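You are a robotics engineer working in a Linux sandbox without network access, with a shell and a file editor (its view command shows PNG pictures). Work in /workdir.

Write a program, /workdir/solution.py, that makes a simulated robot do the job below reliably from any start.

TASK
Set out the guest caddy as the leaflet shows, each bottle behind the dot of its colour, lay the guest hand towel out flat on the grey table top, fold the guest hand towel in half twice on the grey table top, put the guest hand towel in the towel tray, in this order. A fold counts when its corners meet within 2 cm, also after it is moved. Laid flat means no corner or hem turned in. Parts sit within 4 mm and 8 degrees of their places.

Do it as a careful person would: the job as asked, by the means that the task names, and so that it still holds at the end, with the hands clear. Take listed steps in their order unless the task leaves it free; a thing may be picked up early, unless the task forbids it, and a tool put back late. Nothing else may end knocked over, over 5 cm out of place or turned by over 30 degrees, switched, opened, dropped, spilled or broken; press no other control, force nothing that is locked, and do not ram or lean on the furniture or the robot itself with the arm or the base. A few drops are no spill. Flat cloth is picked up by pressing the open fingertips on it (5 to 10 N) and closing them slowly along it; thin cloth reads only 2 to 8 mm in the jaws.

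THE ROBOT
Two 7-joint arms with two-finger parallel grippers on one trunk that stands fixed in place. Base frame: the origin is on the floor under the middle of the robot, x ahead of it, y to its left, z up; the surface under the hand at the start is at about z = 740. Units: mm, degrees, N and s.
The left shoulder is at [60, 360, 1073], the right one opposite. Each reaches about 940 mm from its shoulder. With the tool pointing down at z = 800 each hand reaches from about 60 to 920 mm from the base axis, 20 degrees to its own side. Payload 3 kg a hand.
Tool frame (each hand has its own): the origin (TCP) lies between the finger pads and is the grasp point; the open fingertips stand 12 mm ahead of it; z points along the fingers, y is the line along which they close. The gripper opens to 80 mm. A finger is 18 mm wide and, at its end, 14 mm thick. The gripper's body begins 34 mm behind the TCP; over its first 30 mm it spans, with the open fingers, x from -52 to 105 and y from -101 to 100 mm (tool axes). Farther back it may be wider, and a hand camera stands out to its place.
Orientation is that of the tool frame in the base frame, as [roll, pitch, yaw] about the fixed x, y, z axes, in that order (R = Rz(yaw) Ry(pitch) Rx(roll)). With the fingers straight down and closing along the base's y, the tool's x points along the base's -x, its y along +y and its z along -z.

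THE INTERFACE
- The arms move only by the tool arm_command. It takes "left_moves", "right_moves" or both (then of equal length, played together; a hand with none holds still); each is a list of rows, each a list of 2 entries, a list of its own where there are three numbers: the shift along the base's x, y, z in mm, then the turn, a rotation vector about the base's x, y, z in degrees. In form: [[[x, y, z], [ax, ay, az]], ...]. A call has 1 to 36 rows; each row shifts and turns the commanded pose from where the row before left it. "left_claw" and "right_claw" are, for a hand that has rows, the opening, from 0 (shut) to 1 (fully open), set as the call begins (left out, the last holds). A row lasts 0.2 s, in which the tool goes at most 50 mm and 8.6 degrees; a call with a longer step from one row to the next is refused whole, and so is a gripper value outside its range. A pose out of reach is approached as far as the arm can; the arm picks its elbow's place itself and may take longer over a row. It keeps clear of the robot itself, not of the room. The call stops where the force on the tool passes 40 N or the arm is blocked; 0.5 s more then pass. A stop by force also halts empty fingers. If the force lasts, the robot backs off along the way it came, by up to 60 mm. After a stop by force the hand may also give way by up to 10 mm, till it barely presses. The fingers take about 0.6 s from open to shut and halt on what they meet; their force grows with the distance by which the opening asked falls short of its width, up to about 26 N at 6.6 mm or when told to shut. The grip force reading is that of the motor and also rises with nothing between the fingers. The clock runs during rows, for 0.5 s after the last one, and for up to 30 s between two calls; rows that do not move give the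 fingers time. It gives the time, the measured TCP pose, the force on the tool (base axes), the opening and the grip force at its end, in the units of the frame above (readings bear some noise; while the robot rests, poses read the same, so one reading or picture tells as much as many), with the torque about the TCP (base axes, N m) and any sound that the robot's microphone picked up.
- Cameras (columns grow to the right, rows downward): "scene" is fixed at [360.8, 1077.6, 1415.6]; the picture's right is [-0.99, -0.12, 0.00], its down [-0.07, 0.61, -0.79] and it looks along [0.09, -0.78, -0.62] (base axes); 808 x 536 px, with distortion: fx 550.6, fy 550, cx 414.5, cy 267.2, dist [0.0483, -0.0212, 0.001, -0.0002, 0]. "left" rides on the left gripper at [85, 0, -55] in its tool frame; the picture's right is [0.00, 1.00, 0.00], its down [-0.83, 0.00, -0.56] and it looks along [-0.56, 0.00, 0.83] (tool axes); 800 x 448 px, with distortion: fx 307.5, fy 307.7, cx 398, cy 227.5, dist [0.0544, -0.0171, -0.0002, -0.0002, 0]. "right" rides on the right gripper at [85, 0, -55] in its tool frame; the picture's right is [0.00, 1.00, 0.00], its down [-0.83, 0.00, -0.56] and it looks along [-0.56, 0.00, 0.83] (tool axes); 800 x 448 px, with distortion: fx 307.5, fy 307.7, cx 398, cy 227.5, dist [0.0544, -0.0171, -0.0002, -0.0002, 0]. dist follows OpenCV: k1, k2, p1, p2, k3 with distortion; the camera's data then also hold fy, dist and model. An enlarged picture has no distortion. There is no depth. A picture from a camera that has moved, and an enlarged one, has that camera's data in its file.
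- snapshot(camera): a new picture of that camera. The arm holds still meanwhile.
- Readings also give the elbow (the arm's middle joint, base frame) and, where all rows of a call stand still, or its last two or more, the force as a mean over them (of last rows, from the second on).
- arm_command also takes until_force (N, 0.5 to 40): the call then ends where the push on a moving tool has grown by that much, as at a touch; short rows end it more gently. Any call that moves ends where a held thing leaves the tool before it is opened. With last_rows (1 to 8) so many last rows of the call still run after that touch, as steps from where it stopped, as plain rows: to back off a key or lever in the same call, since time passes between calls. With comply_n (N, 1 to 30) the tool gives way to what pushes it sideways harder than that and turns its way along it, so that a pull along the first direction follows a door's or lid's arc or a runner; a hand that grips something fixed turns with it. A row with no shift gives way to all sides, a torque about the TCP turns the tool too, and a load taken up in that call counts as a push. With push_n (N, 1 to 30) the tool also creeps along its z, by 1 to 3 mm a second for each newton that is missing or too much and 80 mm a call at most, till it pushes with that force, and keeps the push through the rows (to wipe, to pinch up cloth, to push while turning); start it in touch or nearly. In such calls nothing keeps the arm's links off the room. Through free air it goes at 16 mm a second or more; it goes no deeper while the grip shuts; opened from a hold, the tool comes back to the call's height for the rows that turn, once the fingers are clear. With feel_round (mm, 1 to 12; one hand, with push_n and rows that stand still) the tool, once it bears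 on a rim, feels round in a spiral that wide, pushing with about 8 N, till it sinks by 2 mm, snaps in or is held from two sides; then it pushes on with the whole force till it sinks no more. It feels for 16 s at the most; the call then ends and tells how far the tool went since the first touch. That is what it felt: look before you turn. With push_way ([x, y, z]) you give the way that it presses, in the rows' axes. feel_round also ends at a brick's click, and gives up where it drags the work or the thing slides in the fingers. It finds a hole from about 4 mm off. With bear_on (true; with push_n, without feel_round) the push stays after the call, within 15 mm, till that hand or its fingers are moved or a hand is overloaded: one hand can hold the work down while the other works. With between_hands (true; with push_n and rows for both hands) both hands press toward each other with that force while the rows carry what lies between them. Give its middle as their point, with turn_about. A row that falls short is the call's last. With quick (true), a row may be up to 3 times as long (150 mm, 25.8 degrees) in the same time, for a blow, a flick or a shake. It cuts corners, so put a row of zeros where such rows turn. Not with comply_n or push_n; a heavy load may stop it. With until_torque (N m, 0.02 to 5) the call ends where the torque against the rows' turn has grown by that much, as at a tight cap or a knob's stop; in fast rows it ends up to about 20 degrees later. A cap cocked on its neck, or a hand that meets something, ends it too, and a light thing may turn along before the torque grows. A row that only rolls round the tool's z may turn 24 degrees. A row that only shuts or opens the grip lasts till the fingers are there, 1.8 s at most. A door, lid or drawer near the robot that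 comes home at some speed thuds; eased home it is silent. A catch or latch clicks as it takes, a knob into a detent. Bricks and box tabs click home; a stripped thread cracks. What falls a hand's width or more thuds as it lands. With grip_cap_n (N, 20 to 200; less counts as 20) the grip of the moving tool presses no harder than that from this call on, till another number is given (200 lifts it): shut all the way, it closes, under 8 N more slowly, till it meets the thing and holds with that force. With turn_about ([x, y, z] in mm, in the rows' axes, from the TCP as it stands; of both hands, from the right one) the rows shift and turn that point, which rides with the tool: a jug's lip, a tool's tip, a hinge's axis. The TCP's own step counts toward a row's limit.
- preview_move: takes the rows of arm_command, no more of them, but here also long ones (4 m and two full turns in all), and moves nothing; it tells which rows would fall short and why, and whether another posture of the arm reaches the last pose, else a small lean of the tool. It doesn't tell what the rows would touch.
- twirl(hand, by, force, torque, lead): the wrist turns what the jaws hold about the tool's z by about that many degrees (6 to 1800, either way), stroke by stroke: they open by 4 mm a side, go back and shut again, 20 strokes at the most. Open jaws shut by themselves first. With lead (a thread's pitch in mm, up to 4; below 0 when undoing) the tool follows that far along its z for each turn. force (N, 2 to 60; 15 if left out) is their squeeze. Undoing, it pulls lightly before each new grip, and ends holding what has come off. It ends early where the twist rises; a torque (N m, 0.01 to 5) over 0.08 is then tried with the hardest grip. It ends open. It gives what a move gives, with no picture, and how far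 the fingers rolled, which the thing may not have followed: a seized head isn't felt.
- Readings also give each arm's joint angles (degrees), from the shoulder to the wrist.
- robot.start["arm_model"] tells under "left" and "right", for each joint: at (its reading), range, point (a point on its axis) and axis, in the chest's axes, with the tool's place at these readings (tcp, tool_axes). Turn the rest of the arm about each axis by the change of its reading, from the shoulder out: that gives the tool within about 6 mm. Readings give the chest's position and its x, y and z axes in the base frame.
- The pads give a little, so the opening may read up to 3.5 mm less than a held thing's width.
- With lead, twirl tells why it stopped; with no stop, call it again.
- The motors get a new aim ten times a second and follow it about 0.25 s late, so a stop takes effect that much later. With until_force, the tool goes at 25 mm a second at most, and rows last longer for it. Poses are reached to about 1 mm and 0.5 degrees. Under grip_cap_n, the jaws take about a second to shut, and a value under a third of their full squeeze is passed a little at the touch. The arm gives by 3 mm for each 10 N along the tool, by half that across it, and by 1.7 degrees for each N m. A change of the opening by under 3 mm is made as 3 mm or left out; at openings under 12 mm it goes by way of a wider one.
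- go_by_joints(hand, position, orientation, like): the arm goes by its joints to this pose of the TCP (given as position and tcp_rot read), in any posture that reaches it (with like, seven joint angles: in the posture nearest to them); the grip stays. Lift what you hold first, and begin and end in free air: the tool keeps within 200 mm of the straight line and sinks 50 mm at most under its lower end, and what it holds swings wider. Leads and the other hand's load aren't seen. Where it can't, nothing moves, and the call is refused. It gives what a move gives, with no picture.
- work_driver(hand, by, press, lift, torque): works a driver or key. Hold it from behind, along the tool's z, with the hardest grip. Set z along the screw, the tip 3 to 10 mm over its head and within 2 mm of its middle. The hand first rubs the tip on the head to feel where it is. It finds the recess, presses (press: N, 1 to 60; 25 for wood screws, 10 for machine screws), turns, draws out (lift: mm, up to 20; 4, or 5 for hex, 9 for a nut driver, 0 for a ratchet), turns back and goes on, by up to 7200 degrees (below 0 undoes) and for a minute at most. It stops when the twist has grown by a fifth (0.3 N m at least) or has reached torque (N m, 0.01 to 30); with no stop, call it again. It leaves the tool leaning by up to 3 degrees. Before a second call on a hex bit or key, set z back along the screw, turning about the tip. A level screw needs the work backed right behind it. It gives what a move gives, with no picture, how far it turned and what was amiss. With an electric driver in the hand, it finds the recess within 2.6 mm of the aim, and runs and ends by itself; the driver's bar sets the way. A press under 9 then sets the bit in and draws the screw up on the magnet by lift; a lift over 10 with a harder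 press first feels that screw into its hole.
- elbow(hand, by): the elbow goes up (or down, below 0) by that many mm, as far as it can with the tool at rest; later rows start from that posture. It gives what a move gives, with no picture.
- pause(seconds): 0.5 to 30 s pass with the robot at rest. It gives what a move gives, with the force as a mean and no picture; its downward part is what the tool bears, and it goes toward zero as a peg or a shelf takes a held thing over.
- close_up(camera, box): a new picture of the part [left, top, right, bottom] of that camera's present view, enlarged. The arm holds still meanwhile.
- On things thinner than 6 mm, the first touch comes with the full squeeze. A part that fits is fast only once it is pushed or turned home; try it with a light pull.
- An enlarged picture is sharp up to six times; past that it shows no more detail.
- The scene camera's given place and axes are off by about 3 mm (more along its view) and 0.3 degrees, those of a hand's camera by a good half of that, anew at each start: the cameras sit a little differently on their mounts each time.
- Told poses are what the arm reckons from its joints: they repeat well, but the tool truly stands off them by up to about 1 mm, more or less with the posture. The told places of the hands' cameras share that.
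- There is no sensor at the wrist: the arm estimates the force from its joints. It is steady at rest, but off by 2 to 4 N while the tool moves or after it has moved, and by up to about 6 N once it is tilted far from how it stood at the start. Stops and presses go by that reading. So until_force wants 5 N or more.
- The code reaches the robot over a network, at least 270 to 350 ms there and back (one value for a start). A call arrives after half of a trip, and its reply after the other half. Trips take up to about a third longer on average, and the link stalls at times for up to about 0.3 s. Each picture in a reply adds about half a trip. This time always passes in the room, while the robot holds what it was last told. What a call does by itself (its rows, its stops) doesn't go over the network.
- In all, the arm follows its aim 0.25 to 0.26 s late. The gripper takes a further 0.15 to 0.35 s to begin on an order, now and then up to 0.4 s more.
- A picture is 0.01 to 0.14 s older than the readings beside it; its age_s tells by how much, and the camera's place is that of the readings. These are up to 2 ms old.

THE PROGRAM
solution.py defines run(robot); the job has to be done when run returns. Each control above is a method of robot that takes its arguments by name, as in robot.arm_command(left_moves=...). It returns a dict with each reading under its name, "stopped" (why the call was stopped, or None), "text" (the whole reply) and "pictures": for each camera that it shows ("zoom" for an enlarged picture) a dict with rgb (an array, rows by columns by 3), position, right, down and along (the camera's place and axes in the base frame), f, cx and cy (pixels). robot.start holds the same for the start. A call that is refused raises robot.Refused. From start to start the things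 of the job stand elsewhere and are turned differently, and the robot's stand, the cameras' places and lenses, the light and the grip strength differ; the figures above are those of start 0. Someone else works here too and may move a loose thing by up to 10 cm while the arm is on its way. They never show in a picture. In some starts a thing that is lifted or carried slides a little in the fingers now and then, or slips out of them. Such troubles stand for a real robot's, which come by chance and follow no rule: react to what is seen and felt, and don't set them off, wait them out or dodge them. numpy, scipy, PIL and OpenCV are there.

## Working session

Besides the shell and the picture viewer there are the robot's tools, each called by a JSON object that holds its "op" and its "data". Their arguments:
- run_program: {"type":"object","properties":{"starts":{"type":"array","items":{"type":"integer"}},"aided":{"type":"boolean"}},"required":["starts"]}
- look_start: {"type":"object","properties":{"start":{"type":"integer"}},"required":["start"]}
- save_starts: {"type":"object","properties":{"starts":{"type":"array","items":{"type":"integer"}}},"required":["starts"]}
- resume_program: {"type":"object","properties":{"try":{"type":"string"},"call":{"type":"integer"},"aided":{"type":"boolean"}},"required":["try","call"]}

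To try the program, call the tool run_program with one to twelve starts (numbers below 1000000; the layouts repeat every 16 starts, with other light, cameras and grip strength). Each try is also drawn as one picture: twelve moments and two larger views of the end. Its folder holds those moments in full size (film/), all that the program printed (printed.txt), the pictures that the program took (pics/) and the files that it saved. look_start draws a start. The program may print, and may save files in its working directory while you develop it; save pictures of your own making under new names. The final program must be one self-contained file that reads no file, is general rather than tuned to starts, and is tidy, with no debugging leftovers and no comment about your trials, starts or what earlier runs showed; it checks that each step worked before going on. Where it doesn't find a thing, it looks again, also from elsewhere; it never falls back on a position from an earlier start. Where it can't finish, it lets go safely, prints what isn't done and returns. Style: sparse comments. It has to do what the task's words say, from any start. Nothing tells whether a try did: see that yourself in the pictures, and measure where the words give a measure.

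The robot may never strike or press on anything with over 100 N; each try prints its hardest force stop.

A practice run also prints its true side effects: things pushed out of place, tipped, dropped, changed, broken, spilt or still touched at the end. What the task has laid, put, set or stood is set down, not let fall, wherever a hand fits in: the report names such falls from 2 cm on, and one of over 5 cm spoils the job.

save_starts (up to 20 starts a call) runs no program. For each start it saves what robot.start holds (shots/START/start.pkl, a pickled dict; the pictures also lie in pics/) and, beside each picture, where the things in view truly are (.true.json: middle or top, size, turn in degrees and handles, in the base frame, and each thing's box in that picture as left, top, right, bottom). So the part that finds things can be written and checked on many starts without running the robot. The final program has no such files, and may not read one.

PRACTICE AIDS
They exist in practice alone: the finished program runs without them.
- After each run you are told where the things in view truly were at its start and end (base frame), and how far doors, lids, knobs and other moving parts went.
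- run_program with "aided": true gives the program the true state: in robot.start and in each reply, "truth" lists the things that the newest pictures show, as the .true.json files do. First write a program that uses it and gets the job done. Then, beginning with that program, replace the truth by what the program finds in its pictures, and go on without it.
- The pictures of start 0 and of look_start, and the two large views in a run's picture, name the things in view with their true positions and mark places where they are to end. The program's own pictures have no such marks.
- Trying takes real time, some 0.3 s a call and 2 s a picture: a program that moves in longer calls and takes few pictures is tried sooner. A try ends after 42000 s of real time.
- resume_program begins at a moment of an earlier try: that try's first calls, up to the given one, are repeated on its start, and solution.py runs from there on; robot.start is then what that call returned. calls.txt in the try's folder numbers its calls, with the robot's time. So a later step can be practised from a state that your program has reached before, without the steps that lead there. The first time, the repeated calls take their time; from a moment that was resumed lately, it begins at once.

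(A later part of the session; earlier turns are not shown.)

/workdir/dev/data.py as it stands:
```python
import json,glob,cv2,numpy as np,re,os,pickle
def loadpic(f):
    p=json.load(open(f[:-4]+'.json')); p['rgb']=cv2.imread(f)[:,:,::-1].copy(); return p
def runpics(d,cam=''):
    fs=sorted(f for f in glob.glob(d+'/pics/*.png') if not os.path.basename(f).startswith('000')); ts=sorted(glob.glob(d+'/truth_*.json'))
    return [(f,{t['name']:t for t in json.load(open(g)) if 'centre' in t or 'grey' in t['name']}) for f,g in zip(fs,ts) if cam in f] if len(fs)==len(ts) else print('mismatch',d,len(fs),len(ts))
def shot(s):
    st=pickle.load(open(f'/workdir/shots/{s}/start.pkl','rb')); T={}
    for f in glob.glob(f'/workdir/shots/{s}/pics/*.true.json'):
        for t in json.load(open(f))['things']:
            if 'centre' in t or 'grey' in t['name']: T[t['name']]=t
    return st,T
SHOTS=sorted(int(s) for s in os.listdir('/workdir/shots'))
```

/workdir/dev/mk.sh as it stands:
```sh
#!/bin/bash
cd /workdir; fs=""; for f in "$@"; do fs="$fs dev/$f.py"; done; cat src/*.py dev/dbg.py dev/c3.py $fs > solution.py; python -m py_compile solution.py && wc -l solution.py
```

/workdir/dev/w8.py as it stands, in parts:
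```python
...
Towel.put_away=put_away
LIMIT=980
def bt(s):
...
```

```bash
cd /workdir; cat src/e_caddy.py
```

```text
# ---------------------------------------------------------------- the caddy

Plan = namedtuple("Plan", "cost hand pick place start goal")
HOVER, CARRY = 70.0, 125.0
NUDGES = [(0, 0), (0, 0), (0, 1), (0, -1), (1, 0.4), (-1, -0.4), (1, -0.8), (-1, 0.8)]
OUTLOOKS = [(-100, 0), (-60, -190), (-60, 190), (-220, 0), (-60, 450)]


class Caddy:
    def __init__(self, bench):
        self.bench, self.arms, self.eyes, self.parts = bench, bench.arms, bench.eyes, bench.parts
        self.brush, self.dish, self.soap = self.parts[4:]

    def read_dots(self, view):
        hues = view.hue[view.index(view.pixels(carry(self.bench.caddy, DOTS)))]
        order = min(itertools.permutations(range(3)),
                    key=lambda order: sum(abs(wrap(hues[i] - COLOURS[c][0])) for i, c in zip(order, BOTTLE_COLOURS)))
        for part, i in zip(self.parts, order):
            part.seat = vec(BOTTLE_HOLE_X, DOTS[i][1], CADDY_FLOOR)

    def seat(self, part):
        return self.bench.caddy @ rigid(np.eye(3), part.seat)

    # ---- seeing

    def taller(self, part):
        top = part.block(part.frame).top
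        return [body for p in self.parts if p.frame is not None and p.block(p.frame).top > top + 12 for body in p.bodies()]

    def in_the_open(self, part, frame):
        """True if nothing but the table is known to be there for it to rest on."""
        return all(block.beside(carry(frame, part.outline())[:, :2]).min() > 5 for block in self.obstacles(part))

    def leeway(self, part, frame):
        return part.freedoms(frame, 8) if self.in_the_open(part, frame) else part.leeway(frame)

    def refit(self, part, view, close=False):
        view = view.without(self.taller(part))
        frame, score = fit(part.shape, part.frame, [view], part.freedoms(part.frame, 8), part.middle())
        if close and part.strayed and score < 0.5:
            guesses = [frame] + [frame @ rigid(turn(y=180), (0, 0, part.height))] * (part.round and not stands(frame))
            frame, score = max((fit(part.shape, guess, [view], self.leeway(part, guess), part.middle()) for guess in guesses),
                               key=lambda found: found[1])
        good = score > 0.38 and (part.shape.matches(view, frame) > 0.5 or close and score > 0.45)
        part.frame, part.strayed = frame if good else None, part.strayed or not good
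        return good

    def likely_spots(self):
        middle = self.bench.caddy[:2, 3]
        spots = lattice(((self.bench.edge or 150) - 30, middle[0] + 130), (middle[1] - 350, middle[1] + 620), step=4)
        if self.bench.leaflet is None:
            return spots
        local = carry(np.linalg.inv(self.bench.leaflet), at_height(spots, TABLE))
        return spots[(local[:, 0] < 0) | (np.abs(local[:, 1]) > 260)]

    def detect(self, part, view):
        """Finds a part that is still as it was laid ready."""
        z, rotations = part.rests[-1 if part is self.brush else 0]
        found = search(part.shape, [view], self.likely_spots(), z, rotations, part.freedoms(rotations[0], 8)[:3])
        part.frame = next((frame for score, colour, frame in found if score > 0.45 and colour > 0.6), None)

    def recover(self, part, views):
        """Finds a part that may have fallen onto anything; that takes two views."""
        spots, best = self.likely_spots(), (0.3, None)
        colours = [probes[0][0] for probes in (part.shape.probes, part.shape.fallen)]
        shown = np.any([views[0].shows(colour, at_height(spots, TABLE + 30)) for colour in colours], 0)
        spots = spots[cKDTree(spots[shown]).query(spots, distance_upper_bound=part.height + 30)[0] < math.inf]
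        for lift, (z, rotations) in itertools.product((0, 10, 30), part.rests):
            for *_, frame in search(part.shape, views, spots, z + lift, rotations, on_table(6, 5), 0.6, 2):
                floating = self.in_the_open(part, frame) and carry(frame, part.outline())[:, 2].min() > TABLE + 4
                for about, roll in itertools.product((0, 180), (0, -100, 100)) if part is self.brush else [(0, 0)]:
                    rolled = frame @ rigid(turn(y=about) @ turn(z=roll), (0, 0, part.height * about / 180))
                    middle = carry(rolled, (0, 0, part.height / 2))
                    rolled, score = fit(part.shape, rolled, views, self.leeway(part, rolled), middle)
                    rating = score - 0.2 * floating
                    if score > 0.45 and rating > best[0] and min(part.shape.matches(view, rolled) for view in views) > 0.35:
                        best = rating, rolled
            if best[0] > 0.66 and self.in_the_open(part, best[1]):
                break
        part.frame = best[1]
        if part.frame is not None:
            part.frame[2, 3] += max(0, TABLE - carry(part.frame, part.outline())[:, 2].min())

    def note_rest(self):
        frame = self.brush.frame
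        if frame is not None and not stands(frame) and abs(frame[2, 3] - 757) < 3 and frame[2, 1] > 0.8:
            self.bench.rest = [Block(carry(frame, (0, 0, z)), TABLE + top, (half, 16), heading(frame[:, 2]))
                               for z, top, half in ((60, 6, 40), (27, 18, 7), (93, 18, 7))]

    def survey(self, wanted, view=None):
        """Brings the places of the loose parts up to date; looks from more places for the wanted one."""
        views = []
        for shift in OUTLOOKS:
            views.append(view or self.bench.look_at(self.bench.caddy[:2, 3] + shift))
            view, loose = None, [part for part in self.parts if not part.home]
            if len(views) == 1:
                self.bench.spot_caddy(views[0])
                self.bench.spot_cloth(views[0])
                for part in loose:
                    if part.frame is not None:
                        self.refit(part, views[0])
            for part in [part for part in loose if part.frame is None]:
                if not part.strayed:
                    self.detect(part, views[-1])
                for earlier in views[:-1]:
                    if part.frame is None and (part is wanted or part.strayed and len(views) == 2):
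                        self.recover(part, [earlier, views[-1]])
            if wanted.frame is not None and (len(views) > 1 or all(part.frame is not None for part in loose)):
                break
        self.note_rest()

    def is_home(self, part, view):
        self.bench.spot_caddy(view, part.bodies(self.seat(part)))
        seat = self.seat(part) @ upright((0, 0), -2 * (part is self.soap))
        freedoms, within = part.freedoms(seat, 4) + [slide((0, 0, 1), 2)], 4
        if part is self.dish:
            freedoms, within = on_table(3) + [slide((0, 0, 1), 3), pivot((1, 0, 0), 5), pivot((0, 1, 0), 8)], 6.5
        frame, score = fit(part.shape, seat, [view], freedoms, carry(seat, (0, 0, 8)))
        error = frame[:3, 3] - seat[:3, 3]
        part.home = score > 0.3 and norm(error[:2]) < within and abs(error[2]) < 5.5 and norm(frame[:2, 2]) < 0.06
        part.frame = seat if part.home else None
        return part.home

    def see_brush_in_hole(self, view):
        """It may lean there."""
        seat = self.seat(self.brush)
        about = carry(seat, (0, 0, 13))
        frame, _ = fit(BRUSH, seat, [view], [pivot(axis, 7) for axis in np.eye(3)[:2]], about)
        frame, score = fit_brush(view, frame, about)
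        return frame if score > 0.15 else None

    def still_home(self, part, view):
        frame, score = fit(part.shape, part.frame, [view.without(self.taller(part))], part.freedoms(part.frame, 4))
        return score > 0.2 and part.shape.matches(view, frame) > 0.25 and norm((frame - part.frame)[:2, 3]) < 7

    def look_over(self):
        """Notes the parts that no view shows in their places any more."""
        doubted = [part for part in self.parts if part.home and part is not self.brush
                   and not (part is self.dish and self.soap.home)]
        for shift in OUTLOOKS[:4]:
            if doubted:
                view = self.bench.look_at(self.bench.caddy[:2, 3] + shift, 400)
                self.bench.spot_caddy(view)
                doubted = [part for part in doubted if not self.still_home(part, view)]
        for part in doubted:
            part.frame, part.home, part.strayed = None, False, True
        if self.brush.home:
            self.right_brush(1.35)

    # ---- planning

    def holds(self, hand, part, frame, grip, gap, blocks):
        """(cost, pose, frame) for each way to hold the part there with this grip."""
        found = []
        for angle in part.turns:
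            turned = frame @ upright((0, 0), 0, angle)
            pose = pose_of(hand, turned @ grip)
            cost = strain(hand, pose) + strain(hand, moved(pose, z=HOVER)) + 0.05 * norm(pose[4:])
            if cost < math.inf and norm(pose[4:]) < 88:
                cost += crowding(pose, gap, blocks, [part.block(frame)])
                found.append((cost, pose, turned))
        return [hold for hold in found if hold[0] < math.inf]

    def options(self, part, start, goals, blocks):
        found = []
        for hand, (extra, grip) in itertools.product(HANDS, part.grips):
            picks = self.holds(hand, part, start, grip, part.spread, blocks)
            if not picks:
                continue
            places = [hold for goal in goals for hold in self.holds(hand, part, goal, grip, part.width + 9, blocks)]
            yaw = self.arms.pose(hand)[3]
            plans = [Plan(extra + first + second + 0.03 * abs(pick[3] - place[3]) + 0.02 * abs(pick[3] - yaw)
                          + 30 * (hand == "left"), hand, pick, place, start, goal)
                     for first, pick, _ in picks for second, place, goal in places]
            found += sorted(plans, key=lambda plan: plan.cost)[:3]
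        return sorted(found, key=lambda plan: plan.cost)

    def checked(self, plans):
        for plan in plans[:24]:
            hand, hover = plan.hand, moved(plan.pick, z=HOVER)
            self.bench.park(OTHER[hand])
            path = self.arms.route(hand, self.arms.pose(hand), hover, self.bench.headroom()) + [plan.pick]
            path += self.arms.route(hand, plan.pick, plan.place, max(plan.pick[2], plan.place[2]) + HOVER)
            if self.arms.can_follow({hand: path}):
                return plan
        return None

    def free_frames(self, part, seats, blocks):
        """Frames on the open table from which the part can be put into the caddy."""
        middle, edge = self.bench.caddy[:2, 3], self.bench.edge or 390
        spots = lattice((edge + 80, middle[0] + 60), (middle[1] - 260, middle[1] + 360), step=30)
        room = np.min([block.beside(spots) for block in blocks], 0)
        ease = np.minimum(room, 75) - 0.3 * np.abs(norm(spots - SHOULDER["right"][:2], axis=1) - 520).clip(130)
        frames, chosen = [], []
        for spot in spots[np.argsort(-ease)]:
            if len(chosen) < 6 and all(norm(spot - other) > 55 for other in chosen):
                chosen.append(spot)
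                if part is self.brush:
                    frames += [self.squared(part, rigid(lying(a), vec(spot - 84 * way(a), TABLE + 5.7)), part.frame)
                               for a in range(0, 360, 30)]
                else:
                    frames += [upright(spot, TABLE, a) for a in range(0, 180, 180 if part.round else 45)]
        rated = []
        for frame in frames:
            points = carry(frame, part.outline())
            clear = min(*(points[:, :2].min(0) - (edge + 40, middle[1] - 300)), *(block.distance(points) for block in blocks))
            tried = any(norm((frame - old)[:3, 3]) < 45 and frame[:3, 2] @ old[:3, 2] > 0.9 for old in part.dead_ends)
            plans = self.options(part, frame, seats, blocks) if clear > 10 and not tried else []
            rated += [(plans[0].cost - min(clear, 25), frame, plans[:2])] if plans else []
        return list(itertools.islice((frame for _, frame, plans in sorted(rated, key=cost_of)[:20] if self.checked(plans)), 8))

    def squared(self, part, frame, like):
        """The jaws roll a lying brush onto its back or its side, whichever is nearer."""
        if part is not self.brush or stands(frame):
            return frame
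        return frame @ upright((0, 0), 0, 90 * np.clip(round(roll_of(like) / 90), -1, 1) - roll_of(frame))

    def seats(self, part):
        """Sets of goals, the better first: the brush can still be turned once it stands in its hole."""
        turned = [self.seat(part) @ upright((0, 0), 0, yaw) for yaw in range(0, 360, 90)]
        if part is not self.brush:
            return [turned[:1]]
        return [turned] if abs(part.frame[2, 0]) > 0.7 else [turned[:1], turned]

    def obstacles(self, part):
        return self.bench.blocks(part) + [Heap(self.bench.cloth, TABLE + 20, 9)]

    def plan(self, part):
        """A plan, and whether it ends in the caddy or on a better spot of the table."""
        start, blocks = self.squared(part, part.frame, part.frame), self.obstacles(part)
        for seats in self.seats(part):
            if plan := self.checked(self.options(part, start, seats, blocks)):
                return plan, True
            part.dead_ends.append(start)
            if plan := self.checked(self.options(part, start, self.free_frames(part, seats, blocks), blocks)):
                return plan, False
        return None, False

    def carrying_height(self, part, hand, goal, held):
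        """As low as leaves room under the part and round the hand all the way."""
        start, blocks = self.arms.pose(hand), self.obstacles(part)
        for height in max(start[2], goal[2] + part.rim + 22) + np.arange(0, CARRY, 20):
            path = [pose for pose in self.arms.route(hand, moved(start, z=height - start[2]), goal, height)
                    if pose[2] >= height]
            path = np.vstack([np.linspace(a, b, 10) for a, b in zip([moved(start, z=height - start[2])] + path, path)])
            points = np.vstack([carry(frame_of(pose) @ held, part.outline()) for pose in path]) - (0, 0, 14)
            if (min(block.distance(points) for block in blocks) > 6
                    and all(crowding(pose, part.width, blocks) < 10 for pose in path)):
                break
        return height

    # ---- handling

    def grasp(self, part, hand, pose):
        arms = self.arms
        arms.move(hand, moved(pose, z=45), moved(pose, z=45), moved(pose, z=45), gap=part.spread)
        arms.move(hand, pose, step=8, until_force=10)
        if arms.pose(hand)[2] < pose[2] + 3:
            arms.settle(hand, pose)
            arms.hold([hand], gap=0, grip_cap_n=20)
            if self.holding(part, hand):
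                return True
        self.let_go(hand)
        return False

    def pick(self, part, plan):
        self.arms.travel(plan.hand, moved(plan.pick, z=HOVER), self.bench.headroom(), gap=80)
        if not self.refit(part, self.eyes.look(plan.hand), close=True):
            return False
        if part.frame[:3, 2] @ plan.start[:3, 2] < 0:
            return False
        shift = self.squared(part, part.frame, plan.start) @ np.linalg.inv(plan.start)
        part.frame, part.strayed = None, True
        return self.grasp(part, plan.hand, pose_of(plan.hand, shift @ frame_of(plan.pick)))

    def holding(self, part, hand):
        return 0.5 * part.width < self.arms.gap(hand) < part.width + 7

    def let_go(self, hand):
        self.arms.hold([hand], gap=max(self.arms.gap(hand), 0) + 9)
        pose = self.arms.pose(hand)
        if norm(pose[4:]) > 45:
            pose[:3] -= 32 * axes(pose)[:, 2]
        self.arms.move(hand, pose, moved(pose, z=85 - 0.5 * norm(pose[4:])), step=25)
        self.arms.hold([hand], gap=80)

    def gauge(self, part, hand, held, view):
        """The part's frame in the tool's, as this picture shows it; None if it doesn't."""
        tool = self.arms.frame(hand)
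        x, y, z = tool[:3, :3].T
        best = 0.22, None
        for slip, swing in ((0, 4), (0, 20), (12, 12), (22, 12))[:2 + 2 * (part.height > 50)]:
            freedoms = [slide(x, 4), slide(z, 7 if slip else 4), pivot(y, swing), slide(y, 1.5)]
            freedoms += [pivot(x, min(swing + 2, 8))] * (part in (self.dish, self.soap))
            frame, score = fit(part.shape, upright((0, 0), -slip) @ tool @ held, [view], freedoms, tool[:3, 3])
            if score > best[0] + 0.08:
                best = score, np.linalg.inv(tool) @ frame
            if score > 0.55:
                break
        return best[1]

    def gauge_brush(self, hand, held):
        """The held brush is seen end-on by its own hand's camera, so the other one looks at it."""
        arms, other = self.arms, OTHER[hand]
        shown = vec(540, 170 * SIDE[hand], 1040, -180 * SIDE[hand], 60, 0)
        if not arms.travel(hand, shown, 1020, step=40) and not self.holding(self.brush, hand):
            return None
        middle = carry(arms.frame(hand) @ held, (0, 0, 90))
        arms.travel(other, looking(middle, 370, 90 * SIDE[hand], 64), 1080)
        seen = self.gauge(self.brush, hand, held, self.eyes.look(other))
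        self.bench.park(other)
        if seen is None:
            return None
        slip = carry(held @ np.linalg.inv(seen), np.zeros(3))
        return rigid(seen[:3, :3], seen[:3, 3] + seen[:3, :3] @ held[:3, :3].T @ slip * (norm(slip) < 4.5))

    def aim(self, part, hand, held):
        """Looks at the held part and the caddy under it; gives the part's frame in the tool's."""
        view = self.eyes.look(hand)
        if part is not self.brush:
            held = self.gauge(part, hand, held, view)
        if held is not None:
            tool = self.arms.frame(hand)
            hidden = part.bodies(tool @ held)
            if part is self.brush:
                frame, score = fit(CADDY, self.bench.caddy, [view.without(hidden + self.bench.bodies())],
                                   [slide(vec(unit(tool[:2, 1]), 0), 4)])
                self.bench.caddy = frame if score > 0.3 else self.bench.caddy
            else:
                self.bench.spot_caddy(view, hidden)
        return held

    def lower(self, hand, pose, force=6):
        """Gives the height above the pose at which the hand came to a stop."""
        self.arms.move(hand, moved(pose, z=-2), step=4, until_force=force)
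        return self.arms.pose(hand)[2] - pose[2]

    def stir(self, hand, pose, rim):
        """Sinks in small circles, so that the part finds the way in by itself."""
        self.arms.move(hand, *[moved(pose, 1.7 * way(60 * k), rim + 2 - k / 5) for k in range(30)], until_force=9)

    def insert(self, part, plan, held):
        arms, hand = self.arms, plan.hand
        place = np.linalg.inv(self.bench.caddy) @ plan.goal
        if part is self.brush and not stands(plan.start):
            held = self.gauge_brush(hand, held)
        for attempt, nudge in enumerate([(0, 0)] * 2 + NUDGES):
            if held is not None and 0 < attempt < 4 and self.holding(part, hand):
                held = self.aim(part, hand, held)
            if held is None or not self.holding(part, hand):
                return False
            pose = pose_of(hand, self.bench.caddy @ place @ np.linalg.inv(held))
            pose = moved(pose, vec(nudge) * (1.0 if part is self.dish else 2.8))
            above = moved(pose, z=part.rim + (25, 14, 7)[min(attempt, 2)])
            if norm((arms.pose(hand) - pose)[:2]) > 15:
                height = self.carrying_height(part, hand, pose, held)
                if not arms.travel(hand, moved(pose, z=height - pose[2]), height, step=30) or attempt:
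                    continue
            if attempt == 0:
                continue
            arms.move(hand, moved(above, z=max(arms.pose(hand)[2] - above[2], 0)), above, above, step=30)
            arms.settle(hand, above)
            if attempt > 1:
                if part is self.dish:
                    self.stir(hand, pose, part.rim)
                short = self.lower(hand, pose)
                if 3 < short < part.rim - 6 or short > part.rim + 4:
                    short = self.lower(hand, pose, 9)
                if short < {self.soap: 6, self.dish: 3.5}.get(part, 9):
                    return True
                arms.move(hand, above)
        return False

    def set_down(self, part, hand, pose, held):
        self.arms.travel(hand, moved(pose, z=35), self.carrying_height(part, hand, moved(pose, z=20), held), step=30)
        self.lower(hand, pose, 8)

    def right_brush(self, lenience=1.0):
        """Looks at the brush in its hole from above, and sets it straight by its head where it needs that."""
        arms, brush = self.arms, self.brush
        hand = HANDS[int(self.seat(brush)[1, 3] < 60)]
        for tries in range(6):
            brush.frame = self.seat(brush)
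            hover = eased({hand: vec(carry(brush.frame, (0, 0, 226)), -90 * SIDE[hand], 0, 0)})[hand]
            self.bench.park(OTHER[hand])
            arms.travel(hand, hover, self.bench.headroom(), gap=80)
            view = self.eyes.look(hand)
            self.bench.spot_caddy(view)
            brush.frame, seat = self.see_brush_in_hole(view), self.seat(brush)
            brush.home, brush.strayed = brush.frame is not None, True
            if not brush.home:
                break
            off = max(norm(carry(brush.frame - seat, (0, 4, 84))[:2]) / 3.2, abs(heading(seat[:3, :3].T @ brush.frame[:3, 0])) / 7.5)
            if off < lenience + 0.05 * tries:
                break
            plan = tries < 5 and self.checked(self.options(brush, brush.frame, [seat], self.obstacles(brush)))
            if plan and arms.travel(plan.hand, moved(plan.pick, z=HOVER)) and self.grasp(brush, plan.hand, plan.pick):
                arms.move(plan.hand, moved(plan.pick, z=2), moved(plan.place, z=2), step=5)
                arms.settle(plan.hand, plan.place)
                self.let_go(plan.hand)

    def put_in(self, part):
        plan, direct = self.plan(part)
        if not plan or not self.pick(part, plan):
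            return plan is not None
        arms, hand = self.arms, plan.hand
        taken, held = arms.pose(hand), np.linalg.inv(frame_of(plan.place)) @ plan.goal
        arms.move(hand, moved(taken, z=25), step=12)
        done = direct and self.insert(part, plan, held)
        if not done and self.holding(part, hand):
            self.set_down(part, hand, taken if direct else plan.place, held)
        self.let_go(hand)
        if done and part is self.brush:
            self.right_brush()
        elif done and not self.is_home(part, self.eyes.look(hand)) and part is not self.dish:
            self.is_home(part, self.bench.look_at(self.seat(part)[:2, 3] - (30, 0), 340))
        return True

    def missing(self):
        return [part.name for part in self.parts if not part.home]

    def set_out(self, view=None):
        """Goes through the parts as long as that gets further; gives the names of those that aren't in place."""
        for _ in range(4):
            before = self.missing()
            for part in self.parts:
                for _ in range(8):
                    if part.home or part is self.soap and not self.dish.home:
                        break
                    self.survey(part, view)
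                    view = None
                    if part.frame is None or not self.put_in(part):
                        break
            if before and not self.missing():
                self.look_over()
            if self.missing() in (before, []):
                break
        return self.missing()
```

```bash
cd /workdir; d=$(ls -d runs/015_* | head -1); ls $d $d/pics | head -30; head -c 2500 $d/calls.txt; echo; cat dev/dbg.py | head -80
```

```text
runs/015_start5:
calls.txt
film.png
log.txt
printed.txt
solution.py
1 4.5 s arm_command
2 4.9 s preview_move
3 5.2 s preview_move
4 5.6 s preview_move
5 5.9 s preview_move
6 6.3 s preview_move
7 6.6 s preview_move
8 8.4 s elbow
9 8.7 s preview_move
10 9.1 s preview_move
11 9.4 s preview_move
12 9.8 s preview_move
13 10.1 s preview_move
14 10.5 s preview_move
15 11.9 s elbow
16 12.2 s preview_move
17 12.6 s preview_move
18 12.9 s preview_move
19 13.3 s preview_move
20 13.6 s preview_move
21 14.0 s preview_move
22 15.4 s elbow
23 15.8 s preview_move
24 16.1 s preview_move
25 16.5 s preview_move
26 16.9 s preview_move
27 17.2 s preview_move
28 17.5 s preview_move
29 22.3 s arm_command
30 24.4 s arm_command
31 27.1 s arm_command
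32 28.2 s arm_command
33 29.3 s arm_command
34 30.3 s arm_command
35 31.4 s arm_command
36 32.4 s arm_command
37 33.5 s arm_command
38 34.6 s arm_command
39 35.6 s arm_command
40 36.7 s arm_command
41 37.8 s arm_command
42 38.8 s arm_command

import time
np.set_printoptions(suppress=True,precision=1,linewidth=200)
def log(*a):
    with open('log.txt','a') as f: f.write(' '.join(map(str,a))+'\n')
class Spy:
    def __init__(s,r): s._r=r; s.start=r.start; s.Refused=r.Refused; s.truth={}; s.n=0; s.t=0; s.note(r.start)
    def note(s,r):
        for t in r.get('truth') or []:
            if 'centre' in t or t['name']=='grey table top': s.truth[t['name']]=t
        s.seen=[t['name'] for t in r.get('truth') or []]
    def __getattr__(s,n):
        f=getattr(s._r,n)
        def g(**k):
            try: r=f(**k)
            except s.Refused as e:
                log('  REFUSED',n,e); raise
            s.n+=1; s.t=r.get('t',s.t)
            if 'pictures' in r and r['pictures']:
                s.note(r)
                if r.get('truth'):
                    import json; json.dump(r['truth'],open(f'truth_{s.n:03d}.json','w'))
            if n=='preview_move':
                if 'every row is' not in r['text']: log('  PREVIEW',s.n,r['text'][:260])
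            elif r.get('stopped'): log('  STOP',s.n,s.t,r['stopped'][:160])
            for a in r:
                if 'out of reach' in a: log('  SHORT',s.n,s.t,a,r[a])
            return r
        return g

def guarded(f):
    def run(robot):
        global SPY
        SPY=Spy(robot)
        try: f(SPY)
        except Exception:
            import traceback; log('CRASH',traceback.format_exc()[-900:])
    return run
ls: cannot access 'runs/015_start5/pics': No such file or directory
```

```bash
cd /workdir; sed -i 's/^LIMIT=980/LIMIT=1450/' dev/w8.py; cp -r src src_044; dev/mk.sh w0 w8; cd dev; timeout 400 python fake.py 3 2>&1 | tail -8 | cut -c1-200
```

```text
2554 solution.py
3
   toothbrush False (83, 'right', array([ 344., -256.,  766.,   55.,   -9.,  -12.]), array([436., -88., 755.,  60.,  -8., -13.])) 2
  => [] 276
```

{"op": "run_program", "data": {"starts": [256,258,259,260,261,262,264,265,267,269,270,271], "aided": true}}

```text
start 256: the program ran to its end; ended at 790 s after 390 calls; force stops 0; side effects: none; picture: runs/044_start256/film.png
truly, at the start (base frame, mm): guest shampoo bottle middle [392.0, -57.0, 786.0], turned -105.0 degrees; guest conditioner bottle middle [401.0, -124.0, 786.0], turned -81.0 degrees; guest lotion bottle middle [530.0, 4.0, 786.0], turned 49.0 degrees; guest beaker middle [419.0, -332.0, 783.0], turned 76.0 degrees; guest soap dish middle [416.0, -207.0, 748.0], turned -90.0 degrees; guest soap middle [389.0, 15.0, 751.0], turned -128.0 degrees; guest toothbrush middle [327.0, -206.0, 761.0], turned -6.0 degrees; guest hand towel middle [465.0, 258.0, 761.0], its own corners [[486.0, 194.0, 743.0], [562.0, 260.0, 743.0], [552.0, 345.0, 743.0], [307.0, 329.0, 744.0]], 29% lying open; grey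 table top top [638.0, 200.0, 740.0], turned -90.0 degrees; towel tray top [495.0, 592.0, 746.0], turned -86.0 degrees; caddy leaflet middle [829.0, -127.0, 873.0], turned -99.0 degrees; guest caddy middle [592.0, -160.0, 757.0], turned -90.0 degrees; towel tray middle [495.0, 592.0, 757.0], turned -86.0 degrees; toothbrush rest middle [331.0, -182.0, 749.0], turned -96.0 degrees
truly, at the end (base frame, mm): guest shampoo bottle middle [628.0, -62.0, 794.0], turned -104.0 degrees; guest conditioner bottle middle [628.0, -105.0, 794.0], turned -80.0 degrees; guest lotion bottle middle [628.0, -150.0, 794.0], turned 49.0 degrees; guest beaker middle [621.0, -206.0, 791.0], turned 76.0 degrees; guest soap dish middle [556.0, -95.0, 756.0], turned -90.0 degrees; guest soap middle [554.0, -95.0, 764.0], turned 91.0 degrees; guest toothbrush middle [630.0, -259.0, 832.0], turned -88.0 degrees; guest hand towel middle [505.0, 583.0, 758.0], its own corners [[609.0, 641.0, 765.0], [605.0, 639.0, 749.0], [599.0, 657.0, 753.0], [610.0, 654.0, 759.0]], 28% lying open; grey table top top [638.0, 200.0, 740.0], turned -90.0 degrees; towel tray top [495.0, 592.0, 746.0], turned -86.0 degrees; towel tray middle [495.0, 592.0, 757.0], turned -86.0 degrees
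Done.

start 258: the program ran to its end; ended at 1621 s after 507 calls; force stops 1, the hardest at 59 N; side effects: wj beaker broken; picture: runs/044_start258/film.png
truly, at the start (base frame, mm): guest shampoo bottle middle [456.0, -272.0, 786.0], turned -75.0 degrees; guest conditioner bottle middle [504.0, -356.0, 786.0], turned -73.0 degrees; guest lotion bottle middle [627.0, -190.0, 786.0], turned 150.0 degrees; guest beaker middle [405.0, -535.0, 783.0], turned -145.0 degrees; guest soap dish middle [499.0, -126.0, 748.0], turned 168.0 degrees; guest soap middle [523.0, -475.0, 751.0], turned 98.0 degrees; guest toothbrush middle [399.0, -397.0, 761.0], turned 2.0 degrees; guest hand towel middle [534.0, -11.0, 763.0], its own corners [[572.0, -74.0, 743.0], [634.0, 3.0, 743.0], [595.0, 107.0, 743.0], [361.0, 25.0, 748.0]], 31% lying open; grey table top top [688.0, 0.0, 740.0], turned -90.0 degrees; towel tray top [577.0, 376.0, 746.0], turned -85.0 degrees; guest caddy middle [642.0, -360.0, 757.0], turned -90.0 degrees; toothbrush rest middle [400.0, -373.0, 749.0], turned -88.0 degrees; towel tray middle [577.0, 376.0, 757.0], turned -85.0 degrees; caddy leaflet middle [857.0, -412.0, 873.0], turned -87.0 degrees
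truly, at the end (base frame, mm): guest shampoo bottle middle [678.0, -261.0, 794.0], turned -75.0 degrees; guest conditioner bottle middle [678.0, -305.0, 794.0], turned -73.0 degrees; guest lotion bottle middle [677.0, -349.0, 794.0], turned 151.0 degrees; guest beaker middle [3506.0, -15897.0, -60019.0], turned -72.0 degrees; guest soap dish middle [605.0, -294.0, 756.0], turned 90.0 degrees; guest soap middle [605.0, -294.0, 764.0], turned 90.0 degrees; guest toothbrush middle [678.0, -459.0, 832.0], turned -93.0 degrees; guest hand towel middle [586.0, -18.0, 743.0], its own corners [[783.0, -176.0, 747.0], [802.0, 121.0, 743.0], [384.0, 139.0, 743.0], [374.0, -156.0, 754.0]], 100% lying open; grey table top top [688.0, 0.0, 740.0], turned -90.0 degrees; towel tray top [580.0, 398.0, 746.0], turned -90.0 degrees
Not done, caddy: beaker
Not done, towel: its corners meeting within 2 cm

start 259: the program ran to its end; ended at 1488 s after 674 calls; force stops 0; side effects: none; picture: runs/044_start259/film.png
truly, at the start (base frame, mm): guest shampoo bottle middle [403.0, -168.0, 786.0], turned -92.0 degrees; guest conditioner bottle middle [491.0, -310.0, 786.0], turned -75.0 degrees; guest lotion bottle middle [489.0, -104.0, 786.0], turned 80.0 degrees; guest beaker middle [482.0, -374.0, 783.0], turned 179.0 degrees; guest soap dish middle [374.0, -439.0, 748.0], turned 0.0 degrees; guest soap middle [457.0, -239.0, 751.0], turned -39.0 degrees; guest toothbrush middle [331.0, -274.0, 761.0], turned -35.0 degrees; guest hand towel middle [467.0, 102.0, 761.0], its own corners [[466.0, 32.0, 743.0], [560.0, 66.0, 743.0], [583.0, 159.0, 743.0], [339.0, 221.0, 748.0]], 30% lying open; grey table top top [638.0, 100.0, 740.0], turned -90.0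 degrees; towel tray top [488.0, 505.0, 746.0], turned -81.0 degrees; guest caddy middle [592.0, -260.0, 757.0], turned -90.0 degrees; toothbrush rest middle [345.0, -255.0, 749.0], turned -125.0 degrees; towel tray middle [488.0, 505.0, 757.0], turned -81.0 degrees; caddy leaflet middle [802.0, -173.0, 873.0], turned -92.0 degrees
truly, at the end (base frame, mm): guest shampoo bottle middle [627.0, -162.0, 794.0], turned -92.0 degrees; guest conditioner bottle middle [628.0, -206.0, 794.0], turned -75.0 degrees; guest lotion bottle middle [628.0, -251.0, 794.0], turned 80.0 degrees; guest beaker middle [622.0, -306.0, 791.0], turned 180.0 degrees; guest soap dish middle [556.0, -195.0, 756.0], turned 90.0 degrees; guest soap middle [554.0, -194.0, 764.0], turned -90.0 degrees; guest toothbrush middle [628.0, -359.0, 832.0], turned -88.0 degrees; guest hand towel middle [459.0, 214.0, 747.0], its own corners [[544.0, 347.0, 743.0], [546.0, 54.0, 743.0], [565.0, 93.0, 743.0], [532.0, 377.0, 743.0]], 51% lying open; grey table top top [638.0, 100.0, 740.0], turned -90.0 degrees; towel tray top [488.0, 505.0, 746.0], turned -81.0 degrees; towel tray middle [488.0, 505.0, 757.0], turned -81.0 degrees
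Not done, towel: its corners meeting within 2 cm

start 260: the program ran to its end; ended at 1010 s after 518 calls; force stops 0; side effects: none; picture: runs/044_start260/film.png
truly, at the start (base frame, mm): guest shampoo bottle middle [550.0, -338.0, 786.0], turned 27.0 degrees; guest conditioner bottle middle [585.0, -401.0, 786.0], turned -96.0 degrees; guest lotion bottle middle [581.0, -191.0, 786.0], turned -83.0 degrees; guest beaker middle [630.0, -569.0, 783.0], turned -133.0 degrees; guest soap dish middle [673.0, -110.0, 748.0], turned -72.0 degrees; guest soap middle [519.0, -411.0, 751.0], turned -126.0 degrees; guest toothbrush middle [468.0, -244.0, 761.0], turned 3.0 degrees; guest hand towel middle [595.0, -6.0, 767.0], its own corners [[601.0, -80.0, 743.0], [709.0, -117.0, 758.0], [673.0, -50.0, 778.0], [507.0, 121.0, 765.0]], 23% lying open; grey table top top [738.0, 0.0, 740.0], turned -90.0 degrees; towel tray top [681.0, 419.0, 746.0], turned -72.0 degrees; toothbrush rest middle [468.0, -220.0, 749.0], turned -87.0 degrees; guest caddy middle [692.0, -360.0, 757.0], turned -90.0 degrees; towel tray middle [681.0, 419.0, 757.0], turned -72.0 degrees
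truly, at the end (base frame, mm): guest shampoo bottle middle [727.0, -261.0, 794.0], turned 27.0 degrees; guest conditioner bottle middle [726.0, -305.0, 794.0], turned -95.0 degrees; guest lotion bottle middle [728.0, -349.0, 794.0], turned -83.0 degrees; guest beaker middle [721.0, -406.0, 791.0], turned -133.0 degrees; guest soap dish middle [655.0, -294.0, 756.0], turned -90.0 degrees; guest soap middle [654.0, -294.0, 764.0], turned -90.0 degrees; guest toothbrush middle [729.0, -459.0, 832.0], turned -89.0 degrees; guest hand towel middle [687.0, 412.0, 758.0], its own corners [[773.0, 506.0, 759.0], [766.0, 503.0, 749.0], [775.0, 488.0, 749.0], [775.0, 491.0, 774.0]], 27% lying open; towel tray top [681.0, 419.0, 746.0], turned -72.0 degrees
Done.

start 261: the program ran to its end; ended at 1872 s after 772 calls; force stops 1, the hardest at 49 N; side effects: none; picture: runs/044_start261/film.png
truly, at the start (base frame, mm): guest shampoo bottle middle [492.0, -516.0, 786.0], turned -79.0 degrees; guest conditioner bottle middle [552.0, -568.0, 786.0], turned -55.0 degrees; guest lotion bottle middle [561.0, -480.0, 786.0], turned -120.0 degrees; guest beaker middle [618.0, -748.0, 783.0], turned 58.0 degrees; guest soap dish middle [461.0, -425.0, 748.0], turned -48.0 degrees; guest soap middle [629.0, -357.0, 751.0], turned -159.0 degrees; guest toothbrush middle [439.0, -574.0, 761.0], turned 0.0 degrees; guest hand towel middle [586.0, -165.0, 762.0], its own corners [[618.0, -229.0, 743.0], [684.0, -155.0, 743.0], [655.0, -57.0, 743.0], [412.0, -122.0, 750.0]], 31% lying open; grey table top top [738.0, -200.0, 740.0], turned -90.0 degrees; towel tray top [592.0, 119.0, 746.0], turned -115.0 degrees; toothbrush rest middle [440.0, -550.0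, 749.0], turned -90.0 degrees; towel tray middle [592.0, 119.0, 757.0], turned -115.0 degrees; guest caddy middle [692.0, -560.0, 757.0], turned -90.0 degrees
truly, at the end (base frame, mm): guest shampoo bottle middle [727.0, -462.0, 794.0], turned -76.0 degrees; guest conditioner bottle middle [729.0, -505.0, 794.0], turned -46.0 degrees; guest lotion bottle middle [728.0, -551.0, 794.0], turned 48.0 degrees; guest beaker middle [722.0, -606.0, 791.0], turned 58.0 degrees; guest soap dish middle [656.0, -495.0, 756.0], turned -90.0 degrees; guest soap middle [656.0, -494.0, 764.0], turned -89.0 degrees; guest toothbrush middle [721.0, -667.0, 832.0], turned -73.0 degrees; guest hand towel middle [582.0, -209.0, 757.0], its own corners [[665.0, -292.0, 743.0], [731.0, -199.0, 743.0], [600.0, -108.0, 755.0], [509.0, -290.0, 756.0]], 36% lying open; grey table top top [738.0, -200.0, 740.0], turned -90.0 degrees; towel tray top [592.0, 119.0, 746.0], turned -115.0 degrees; toothbrush rest middle [439.0, -550.0, 749.0], turned -93.0 degrees
Not done, caddy: toothbrush
Not done, towel: its corners meeting within 2 cm

start 262: the program ran to its end; ended at 1515 s after 645 calls; force stops 0; side effects: none; picture: runs/044_start262/film.png
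truly, at the start (base frame, mm): guest shampoo bottle middle [527.0, -348.0, 786.0], turned -116.0 degrees; guest conditioner bottle middle [572.0, -422.0, 786.0], turned -62.0 degrees; guest lotion bottle middle [544.0, -259.0, 786.0], turned -116.0 degrees; guest beaker middle [485.0, -512.0, 783.0], turned -132.0 degrees; guest soap dish middle [505.0, -194.0, 748.0], turned -174.0 degrees; guest soap middle [613.0, -581.0, 751.0], turned -149.0 degrees; guest toothbrush middle [459.0, -369.0, 761.0], turned 8.0 degrees; guest hand towel middle [559.0, 25.0, 762.0], its own corners [[569.0, -44.0, 743.0], [658.0, 7.0, 743.0], [660.0, 98.0, 743.0], [413.0, 118.0, 752.0]], 30% lying open; grey table top top [738.0, 0.0, 740.0], turned -90.0 degrees; towel tray top [644.0, 351.0, 746.0], turned -68.0 degrees; guest caddy middle [692.0, -360.0, 757.0], turned -90.0 degrees; toothbrush rest middle [457.0, -345.0, 749.0], turned -82.0 degrees; towel tray middle [644.0, 351.0, 757.0], turned -68.0 degrees; caddy leaflet middle [907.0, -366.0, 873.0], turned -98.0 degrees
truly, at the end (base frame, mm): guest shampoo bottle middle [727.0, -260.0, 794.0], turned -116.0 degrees; guest conditioner bottle middle [727.0, -305.0, 794.0], turned -62.0 degrees; guest lotion bottle middle [727.0, -349.0, 794.0], turned -115.0 degrees; guest beaker middle [734.0, -400.0, 801.0], turned -93.0 degrees; guest soap dish middle [655.0, -294.0, 756.0], turned 91.0 degrees; guest soap middle [653.0, -290.0, 764.0], turned -91.0 degrees; guest toothbrush middle [727.0, -457.0, 832.0], turned -85.0 degrees; guest hand towel middle [496.0, -64.0, 760.0], its own corners [[516.0, 44.0, 743.0], [469.0, 138.0, 745.0], [538.0, -98.0, 743.0], [487.0, -227.0, 761.0]], 31% lying open; grey table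 top top [738.0, 0.0, 740.0], turned -90.0 degrees; towel tray top [657.0, 414.0, 746.0], turned -81.0 degrees
Not done, caddy: beaker
Not done, towel: its corners meeting within 2 cm

start 264: the program ran to its end; ended at 831 s after 403 calls; force stops 0; side effects: none; picture: runs/044_start264/film.png
truly, at the start (base frame, mm): guest shampoo bottle middle [458.0, -277.0, 786.0], turned -167.0 degrees; guest conditioner bottle middle [514.0, -324.0, 786.0], turned -109.0 degrees; guest lotion bottle middle [515.0, -235.0, 786.0], turned -18.0 degrees; guest beaker middle [502.0, -511.0, 783.0], turned -84.0 degrees; guest soap dish middle [501.0, -131.0, 748.0], turned 102.0 degrees; guest soap middle [501.0, -422.0, 751.0], turned -83.0 degrees; guest toothbrush middle [395.0, -379.0, 761.0], turned 1.0 degrees; guest hand towel middle [535.0, 144.0, 766.0], its own corners [[566.0, 83.0, 743.0], [632.0, 150.0, 743.0], [606.0, 247.0, 773.0], [369.0, 194.0, 744.0]], 28% lying open; grey table top top [688.0, 50.0, 740.0], turned -90.0 degrees; towel tray top [646.0, 366.0, 746.0], turned -64.0 degrees; towel tray middle [646.0, 366.0, 757.0], turned -64.0 degrees; toothbrush rest middle [396.0, -355.0, 749.0], turned -89.0 degrees; guest caddy middle [642.0, -310.0, 757.0], turned -90.0 degrees
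truly, at the end (base frame, mm): guest shampoo bottle middle [677.0, -212.0, 794.0], turned -166.0 degrees; guest conditioner bottle middle [678.0, -257.0, 794.0], turned -109.0 degrees; guest lotion bottle middle [679.0, -300.0, 794.0], turned -18.0 degrees; guest beaker middle [671.0, -357.0, 791.0], turned -84.0 degrees; guest soap dish middle [606.0, -245.0, 756.0], turned 90.0 degrees; guest soap middle [604.0, -244.0, 764.0], turned -89.0 degrees; guest toothbrush middle [678.0, -409.0, 832.0], turned -87.0 degrees; guest hand towel middle [657.0, 360.0, 758.0], its own corners [[724.0, 455.0, 773.0], [722.0, 460.0, 749.0], [705.0, 468.0, 753.0], [713.0, 472.0, 757.0]], 27% lying open; grey table top top [688.0, 50.0, 740.0], turned -90.0 degrees; towel tray top [646.0, 366.0, 746.0], turned -64.0 degrees
Done.

start 265: the program ran to its end; ended at 628 s after 352 calls; force stops 0; side effects: none; picture: runs/044_start265/film.png
truly, at the start (base frame, mm): guest shampoo bottle middle [537.0, -326.0, 786.0], turned -88.0 degrees; guest conditioner bottle middle [518.0, -406.0, 786.0], turned -104.0 degrees; guest lotion bottle middle [649.0, -196.0, 786.0], turned -76.0 degrees; guest beaker middle [404.0, -519.0, 783.0], turned -141.0 degrees; guest soap dish middle [461.0, -320.0, 748.0], turned -79.0 degrees; guest soap middle [451.0, -432.0, 751.0], turned -84.0 degrees; guest toothbrush middle [380.0, -381.0, 761.0], turned -10.0 degrees; guest hand towel middle [541.0, -5.0, 762.0], its own corners [[577.0, -67.0, 743.0], [646.0, 13.0, 743.0], [619.0, 90.0, 743.0], [368.0, 38.0, 750.0]], 31% lying open; grey table top top [688.0, 0.0, 740.0], turned -90.0 degrees; towel tray top [629.0, 373.0, 746.0], turned -69.0 degrees; guest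 caddy middle [642.0, -360.0, 757.0], turned -90.0 degrees; toothbrush rest middle [385.0, -357.0, 749.0], turned -100.0 degrees; caddy leaflet middle [885.0, -298.0, 873.0], turned -94.0 degrees; towel tray middle [629.0, 373.0, 757.0], turned -69.0 degrees
truly, at the end (base frame, mm): guest shampoo bottle middle [678.0, -263.0, 794.0], turned -88.0 degrees; guest conditioner bottle middle [679.0, -307.0, 794.0], turned -105.0 degrees; guest lotion bottle middle [678.0, -350.0, 794.0], turned -61.0 degrees; guest beaker middle [672.0, -407.0, 791.0], turned -141.0 degrees; guest soap dish middle [606.0, -295.0, 756.0], turned -90.0 degrees; guest soap middle [604.0, -295.0, 764.0], turned -89.0 degrees; guest toothbrush middle [679.0, -459.0, 832.0], turned -87.0 degrees; guest hand towel middle [641.0, 367.0, 758.0], its own corners [[711.0, 457.0, 773.0], [718.0, 459.0, 749.0], [712.0, 468.0, 753.0], [709.0, 470.0, 758.0]], 27% lying open; grey table top top [688.0, 0.0, 740.0], turned -90.0 degrees; towel tray top [629.0, 373.0, 746.0], turned -69.0 degrees
Done.

start 267: the program ran to its end; ended at 1228 s after 557 calls; force stops 0; side effects: none; picture: runs/044_start267/film.png
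truly, at the start (base frame, mm): guest shampoo bottle middle [463.0, -386.0, 786.0], turned -68.0 degrees; guest conditioner bottle middle [537.0, -498.0, 786.0], turned 90.0 degrees; guest lotion bottle middle [633.0, -244.0, 786.0], turned -102.0 degrees; guest beaker middle [435.0, -598.0, 783.0], turned -54.0 degrees; guest soap dish middle [478.0, -240.0, 748.0], turned -113.0 degrees; guest soap middle [613.0, -631.0, 751.0], turned 162.0 degrees; guest toothbrush middle [398.0, -417.0, 761.0], turned -5.0 degrees; guest hand towel middle [600.0, -21.0, 762.0], its own corners [[631.0, -81.0, 743.0], [697.0, -11.0, 743.0], [682.0, 72.0, 743.0], [441.0, 40.0, 752.0]], 29% lying open; grey table top top [688.0, -50.0, 740.0], turned -90.0 degrees; towel tray top [575.0, 300.0, 746.0], turned -113.0 degrees; toothbrush rest middle [401.0, -393.0, 749.0], turned -95.0 degrees; guest caddy middle [642.0, -410.0, 757.0], turned -90.0 degrees; towel tray middle [575.0, 300.0, 757.0], turned -113.0 degrees; caddy leaflet middle [871.0, -447.0, 873.0], turned -94.0 degrees
truly, at the end (base frame, mm): guest shampoo bottle middle [678.0, -311.0, 794.0], turned -68.0 degrees; guest conditioner bottle middle [678.0, -356.0, 794.0], turned 89.0 degrees; guest lotion bottle middle [677.0, -399.0, 794.0], turned -87.0 degrees; guest beaker middle [672.0, -457.0, 791.0], turned -54.0 degrees; guest soap dish middle [606.0, -345.0, 756.0], turned -90.0 degrees; guest soap middle [605.0, -346.0, 764.0], turned 90.0 degrees; guest toothbrush middle [678.0, -508.0, 832.0], turned -87.0 degrees; guest hand towel middle [591.0, 300.0, 758.0], its own corners [[658.0, 197.0, 753.0], [655.0, 195.0, 760.0], [666.0, 210.0, 767.0], [672.0, 209.0, 749.0]], 27% lying open; grey table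 top top [688.0, -50.0, 740.0], turned -90.0 degrees; towel tray top [575.0, 300.0, 746.0], turned -113.0 degrees; toothbrush rest middle [401.0, -393.0, 749.0], turned -95.0 degrees
Done.

start 269: the program ran to its end; ended at 893 s after 440 calls; force stops 0; side effects: none; picture: runs/044_start269/film.png
truly, at the start (base frame, mm): guest shampoo bottle middle [350.0, -200.0, 786.0], turned -107.0 degrees; guest conditioner bottle middle [384.0, -343.0, 786.0], turned 98.0 degrees; guest lotion bottle middle [425.0, -22.0, 786.0], turned -17.0 degrees; guest beaker middle [565.0, -435.0, 783.0], turned 168.0 degrees; guest soap dish middle [243.0, -96.0, 748.0], turned -101.0 degrees; guest soap middle [296.0, -397.0, 751.0], turned -89.0 degrees; guest toothbrush middle [235.0, -243.0, 761.0], turned 5.0 degrees; guest hand towel middle [417.0, 143.0, 761.0], its own corners [[420.0, 74.0, 743.0], [514.0, 120.0, 743.0], [526.0, 203.0, 743.0], [281.0, 246.0, 749.0]], 31% lying open; grey table top top [538.0, 100.0, 740.0], turned -90.0 degrees; caddy leaflet middle [745.0, -130.0, 873.0], turned -85.0 degrees; guest caddy middle [492.0, -260.0, 757.0], turned -90.0 degrees; towel tray middle [393.0, 395.0, 757.0], turned -75.0 degrees
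truly, at the end (base frame, mm): guest shampoo bottle middle [528.0, -161.0, 794.0], turned -107.0 degrees; guest conditioner bottle middle [528.0, -206.0, 794.0], turned 68.0 degrees; guest lotion bottle middle [528.0, -250.0, 794.0], turned -16.0 degrees; guest beaker middle [521.0, -306.0, 791.0], turned 169.0 degrees; guest soap dish middle [456.0, -194.0, 756.0], turned -90.0 degrees; guest soap middle [454.0, -194.0, 764.0], turned 91.0 degrees; guest toothbrush middle [529.0, -358.0, 832.0], turned -88.0 degrees; guest hand towel middle [402.0, 390.0, 757.0], its own corners [[485.0, 468.0, 768.0], [478.0, 472.0, 749.0], [485.0, 484.0, 754.0], [483.0, 486.0, 760.0]], 27% lying open; towel tray middle [393.0, 395.0, 757.0], turned -75.0 degrees
Done.

start 270: the program ran to its end; ended at 1523 s after 675 calls; force stops 0; side effects: none; picture: runs/044_start270/film.png
truly, at the start (base frame, mm): guest shampoo bottle middle [348.0, -100.0, 786.0], turned -17.0 degrees; guest conditioner bottle middle [383.0, -300.0, 786.0], turned -146.0 degrees; guest lotion bottle middle [438.0, -33.0, 786.0], turned 175.0 degrees; guest beaker middle [305.0, -399.0, 783.0], turned -75.0 degrees; guest soap dish middle [352.0, -14.0, 748.0], turned -147.0 degrees; guest soap middle [342.0, -167.0, 751.0], turned 94.0 degrees; guest toothbrush middle [287.0, -214.0, 761.0], turned 0.0 degrees; guest hand towel middle [445.0, 213.0, 761.0], its own corners [[448.0, 145.0, 743.0], [541.0, 188.0, 743.0], [555.0, 268.0, 743.0], [309.0, 320.0, 748.0]], 30% lying open; grey table top top [588.0, 150.0, 740.0], turned -90.0 degrees; caddy leaflet middle [765.0, -162.0, 873.0], turned -89.0 degrees; guest caddy middle [542.0, -210.0, 757.0], turned -90.0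 degrees; towel tray middle [449.0, 557.0, 757.0], turned -61.0 degrees
truly, at the end (base frame, mm): guest shampoo bottle middle [577.0, -112.0, 794.0], turned -17.0 degrees; guest conditioner bottle middle [579.0, -157.0, 794.0], turned -175.0 degrees; guest lotion bottle middle [578.0, -201.0, 794.0], turned 175.0 degrees; guest beaker middle [574.0, -257.0, 791.0], turned -91.0 degrees; guest soap dish middle [505.0, -145.0, 756.0], turned 90.0 degrees; guest soap middle [504.0, -144.0, 764.0], turned -90.0 degrees; guest toothbrush middle [579.0, -308.0, 832.0], turned -90.0 degrees; guest hand towel middle [565.0, 251.0, 751.0], its own corners [[450.0, 123.0, 765.0], [632.0, 146.0, 743.0], [715.0, 309.0, 743.0], [695.0, 364.0, 763.0]], 42% lying open; grey table top top [588.0, 150.0, 740.0], turned -90.0 degrees; towel tray top [449.0, 557.0, 746.0], turned -61.0 degrees; towel tray middle [449.0, 557.0, 757.0], turned -61.0 degrees
Not done, towel: its corners meeting within 2 cm

start 271: the program ran to its end; ended at 1050 s after 525 calls; force stops 0; side effects: none; picture: runs/044_start271/film.png
truly, at the start (base frame, mm): guest shampoo bottle middle [452.0, -221.0, 786.0], turned -100.0 degrees; guest conditioner bottle middle [542.0, -414.0, 786.0], turned 167.0 degrees; guest lotion bottle middle [504.0, -252.0, 786.0], turned -80.0 degrees; guest beaker middle [584.0, -557.0, 783.0], turned -105.0 degrees; guest soap dish middle [418.0, -100.0, 748.0], turned -96.0 degrees; guest soap middle [491.0, -342.0, 751.0], turned 104.0 degrees; guest toothbrush middle [386.0, -341.0, 761.0], turned -22.0 degrees; guest hand towel middle [552.0, 33.0, 762.0], its own corners [[577.0, -32.0, 743.0], [651.0, 31.0, 743.0], [640.0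, 127.0, 743.0], [397.0, 107.0, 745.0]], 28% lying open; grey table top top [688.0, 50.0, 740.0], turned -90.0 degrees; towel tray top [603.0, 386.0, 746.0], turned -61.0 degrees; guest caddy middle [642.0, -310.0, 757.0], turned -90.0 degrees; toothbrush rest middle [396.0, -319.0, 749.0], turned -112.0 degrees; towel tray middle [603.0, 386.0, 757.0], turned -61.0 degrees; caddy leaflet middle [860.0, -284.0, 873.0], turned -100.0 degrees
truly, at the end (base frame, mm): guest shampoo bottle middle [677.0, -212.0, 794.0], turned -100.0 degrees; guest conditioner bottle middle [678.0, -257.0, 794.0], turned 167.0 degrees; guest lotion bottle middle [679.0, -300.0, 794.0], turned -79.0 degrees; guest beaker middle [672.0, -356.0, 791.0], turned -104.0 degrees; guest soap dish middle [605.0, -246.0, 756.0], turned -90.0 degrees; guest soap middle [604.0, -245.0, 764.0], turned 90.0 degrees; guest toothbrush middle [679.0, -409.0, 832.0], turned -89.0 degrees; guest hand towel middle [616.0, 379.0, 758.0], its own corners [[676.0, 482.0, 762.0], [684.0, 477.0, 749.0], [657.0, 489.0, 752.0], [671.0, 492.0, 756.0]], 27% lying open; towel tray top [603.0, 386.0, 746.0], turned -61.0 degrees
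Done.
```

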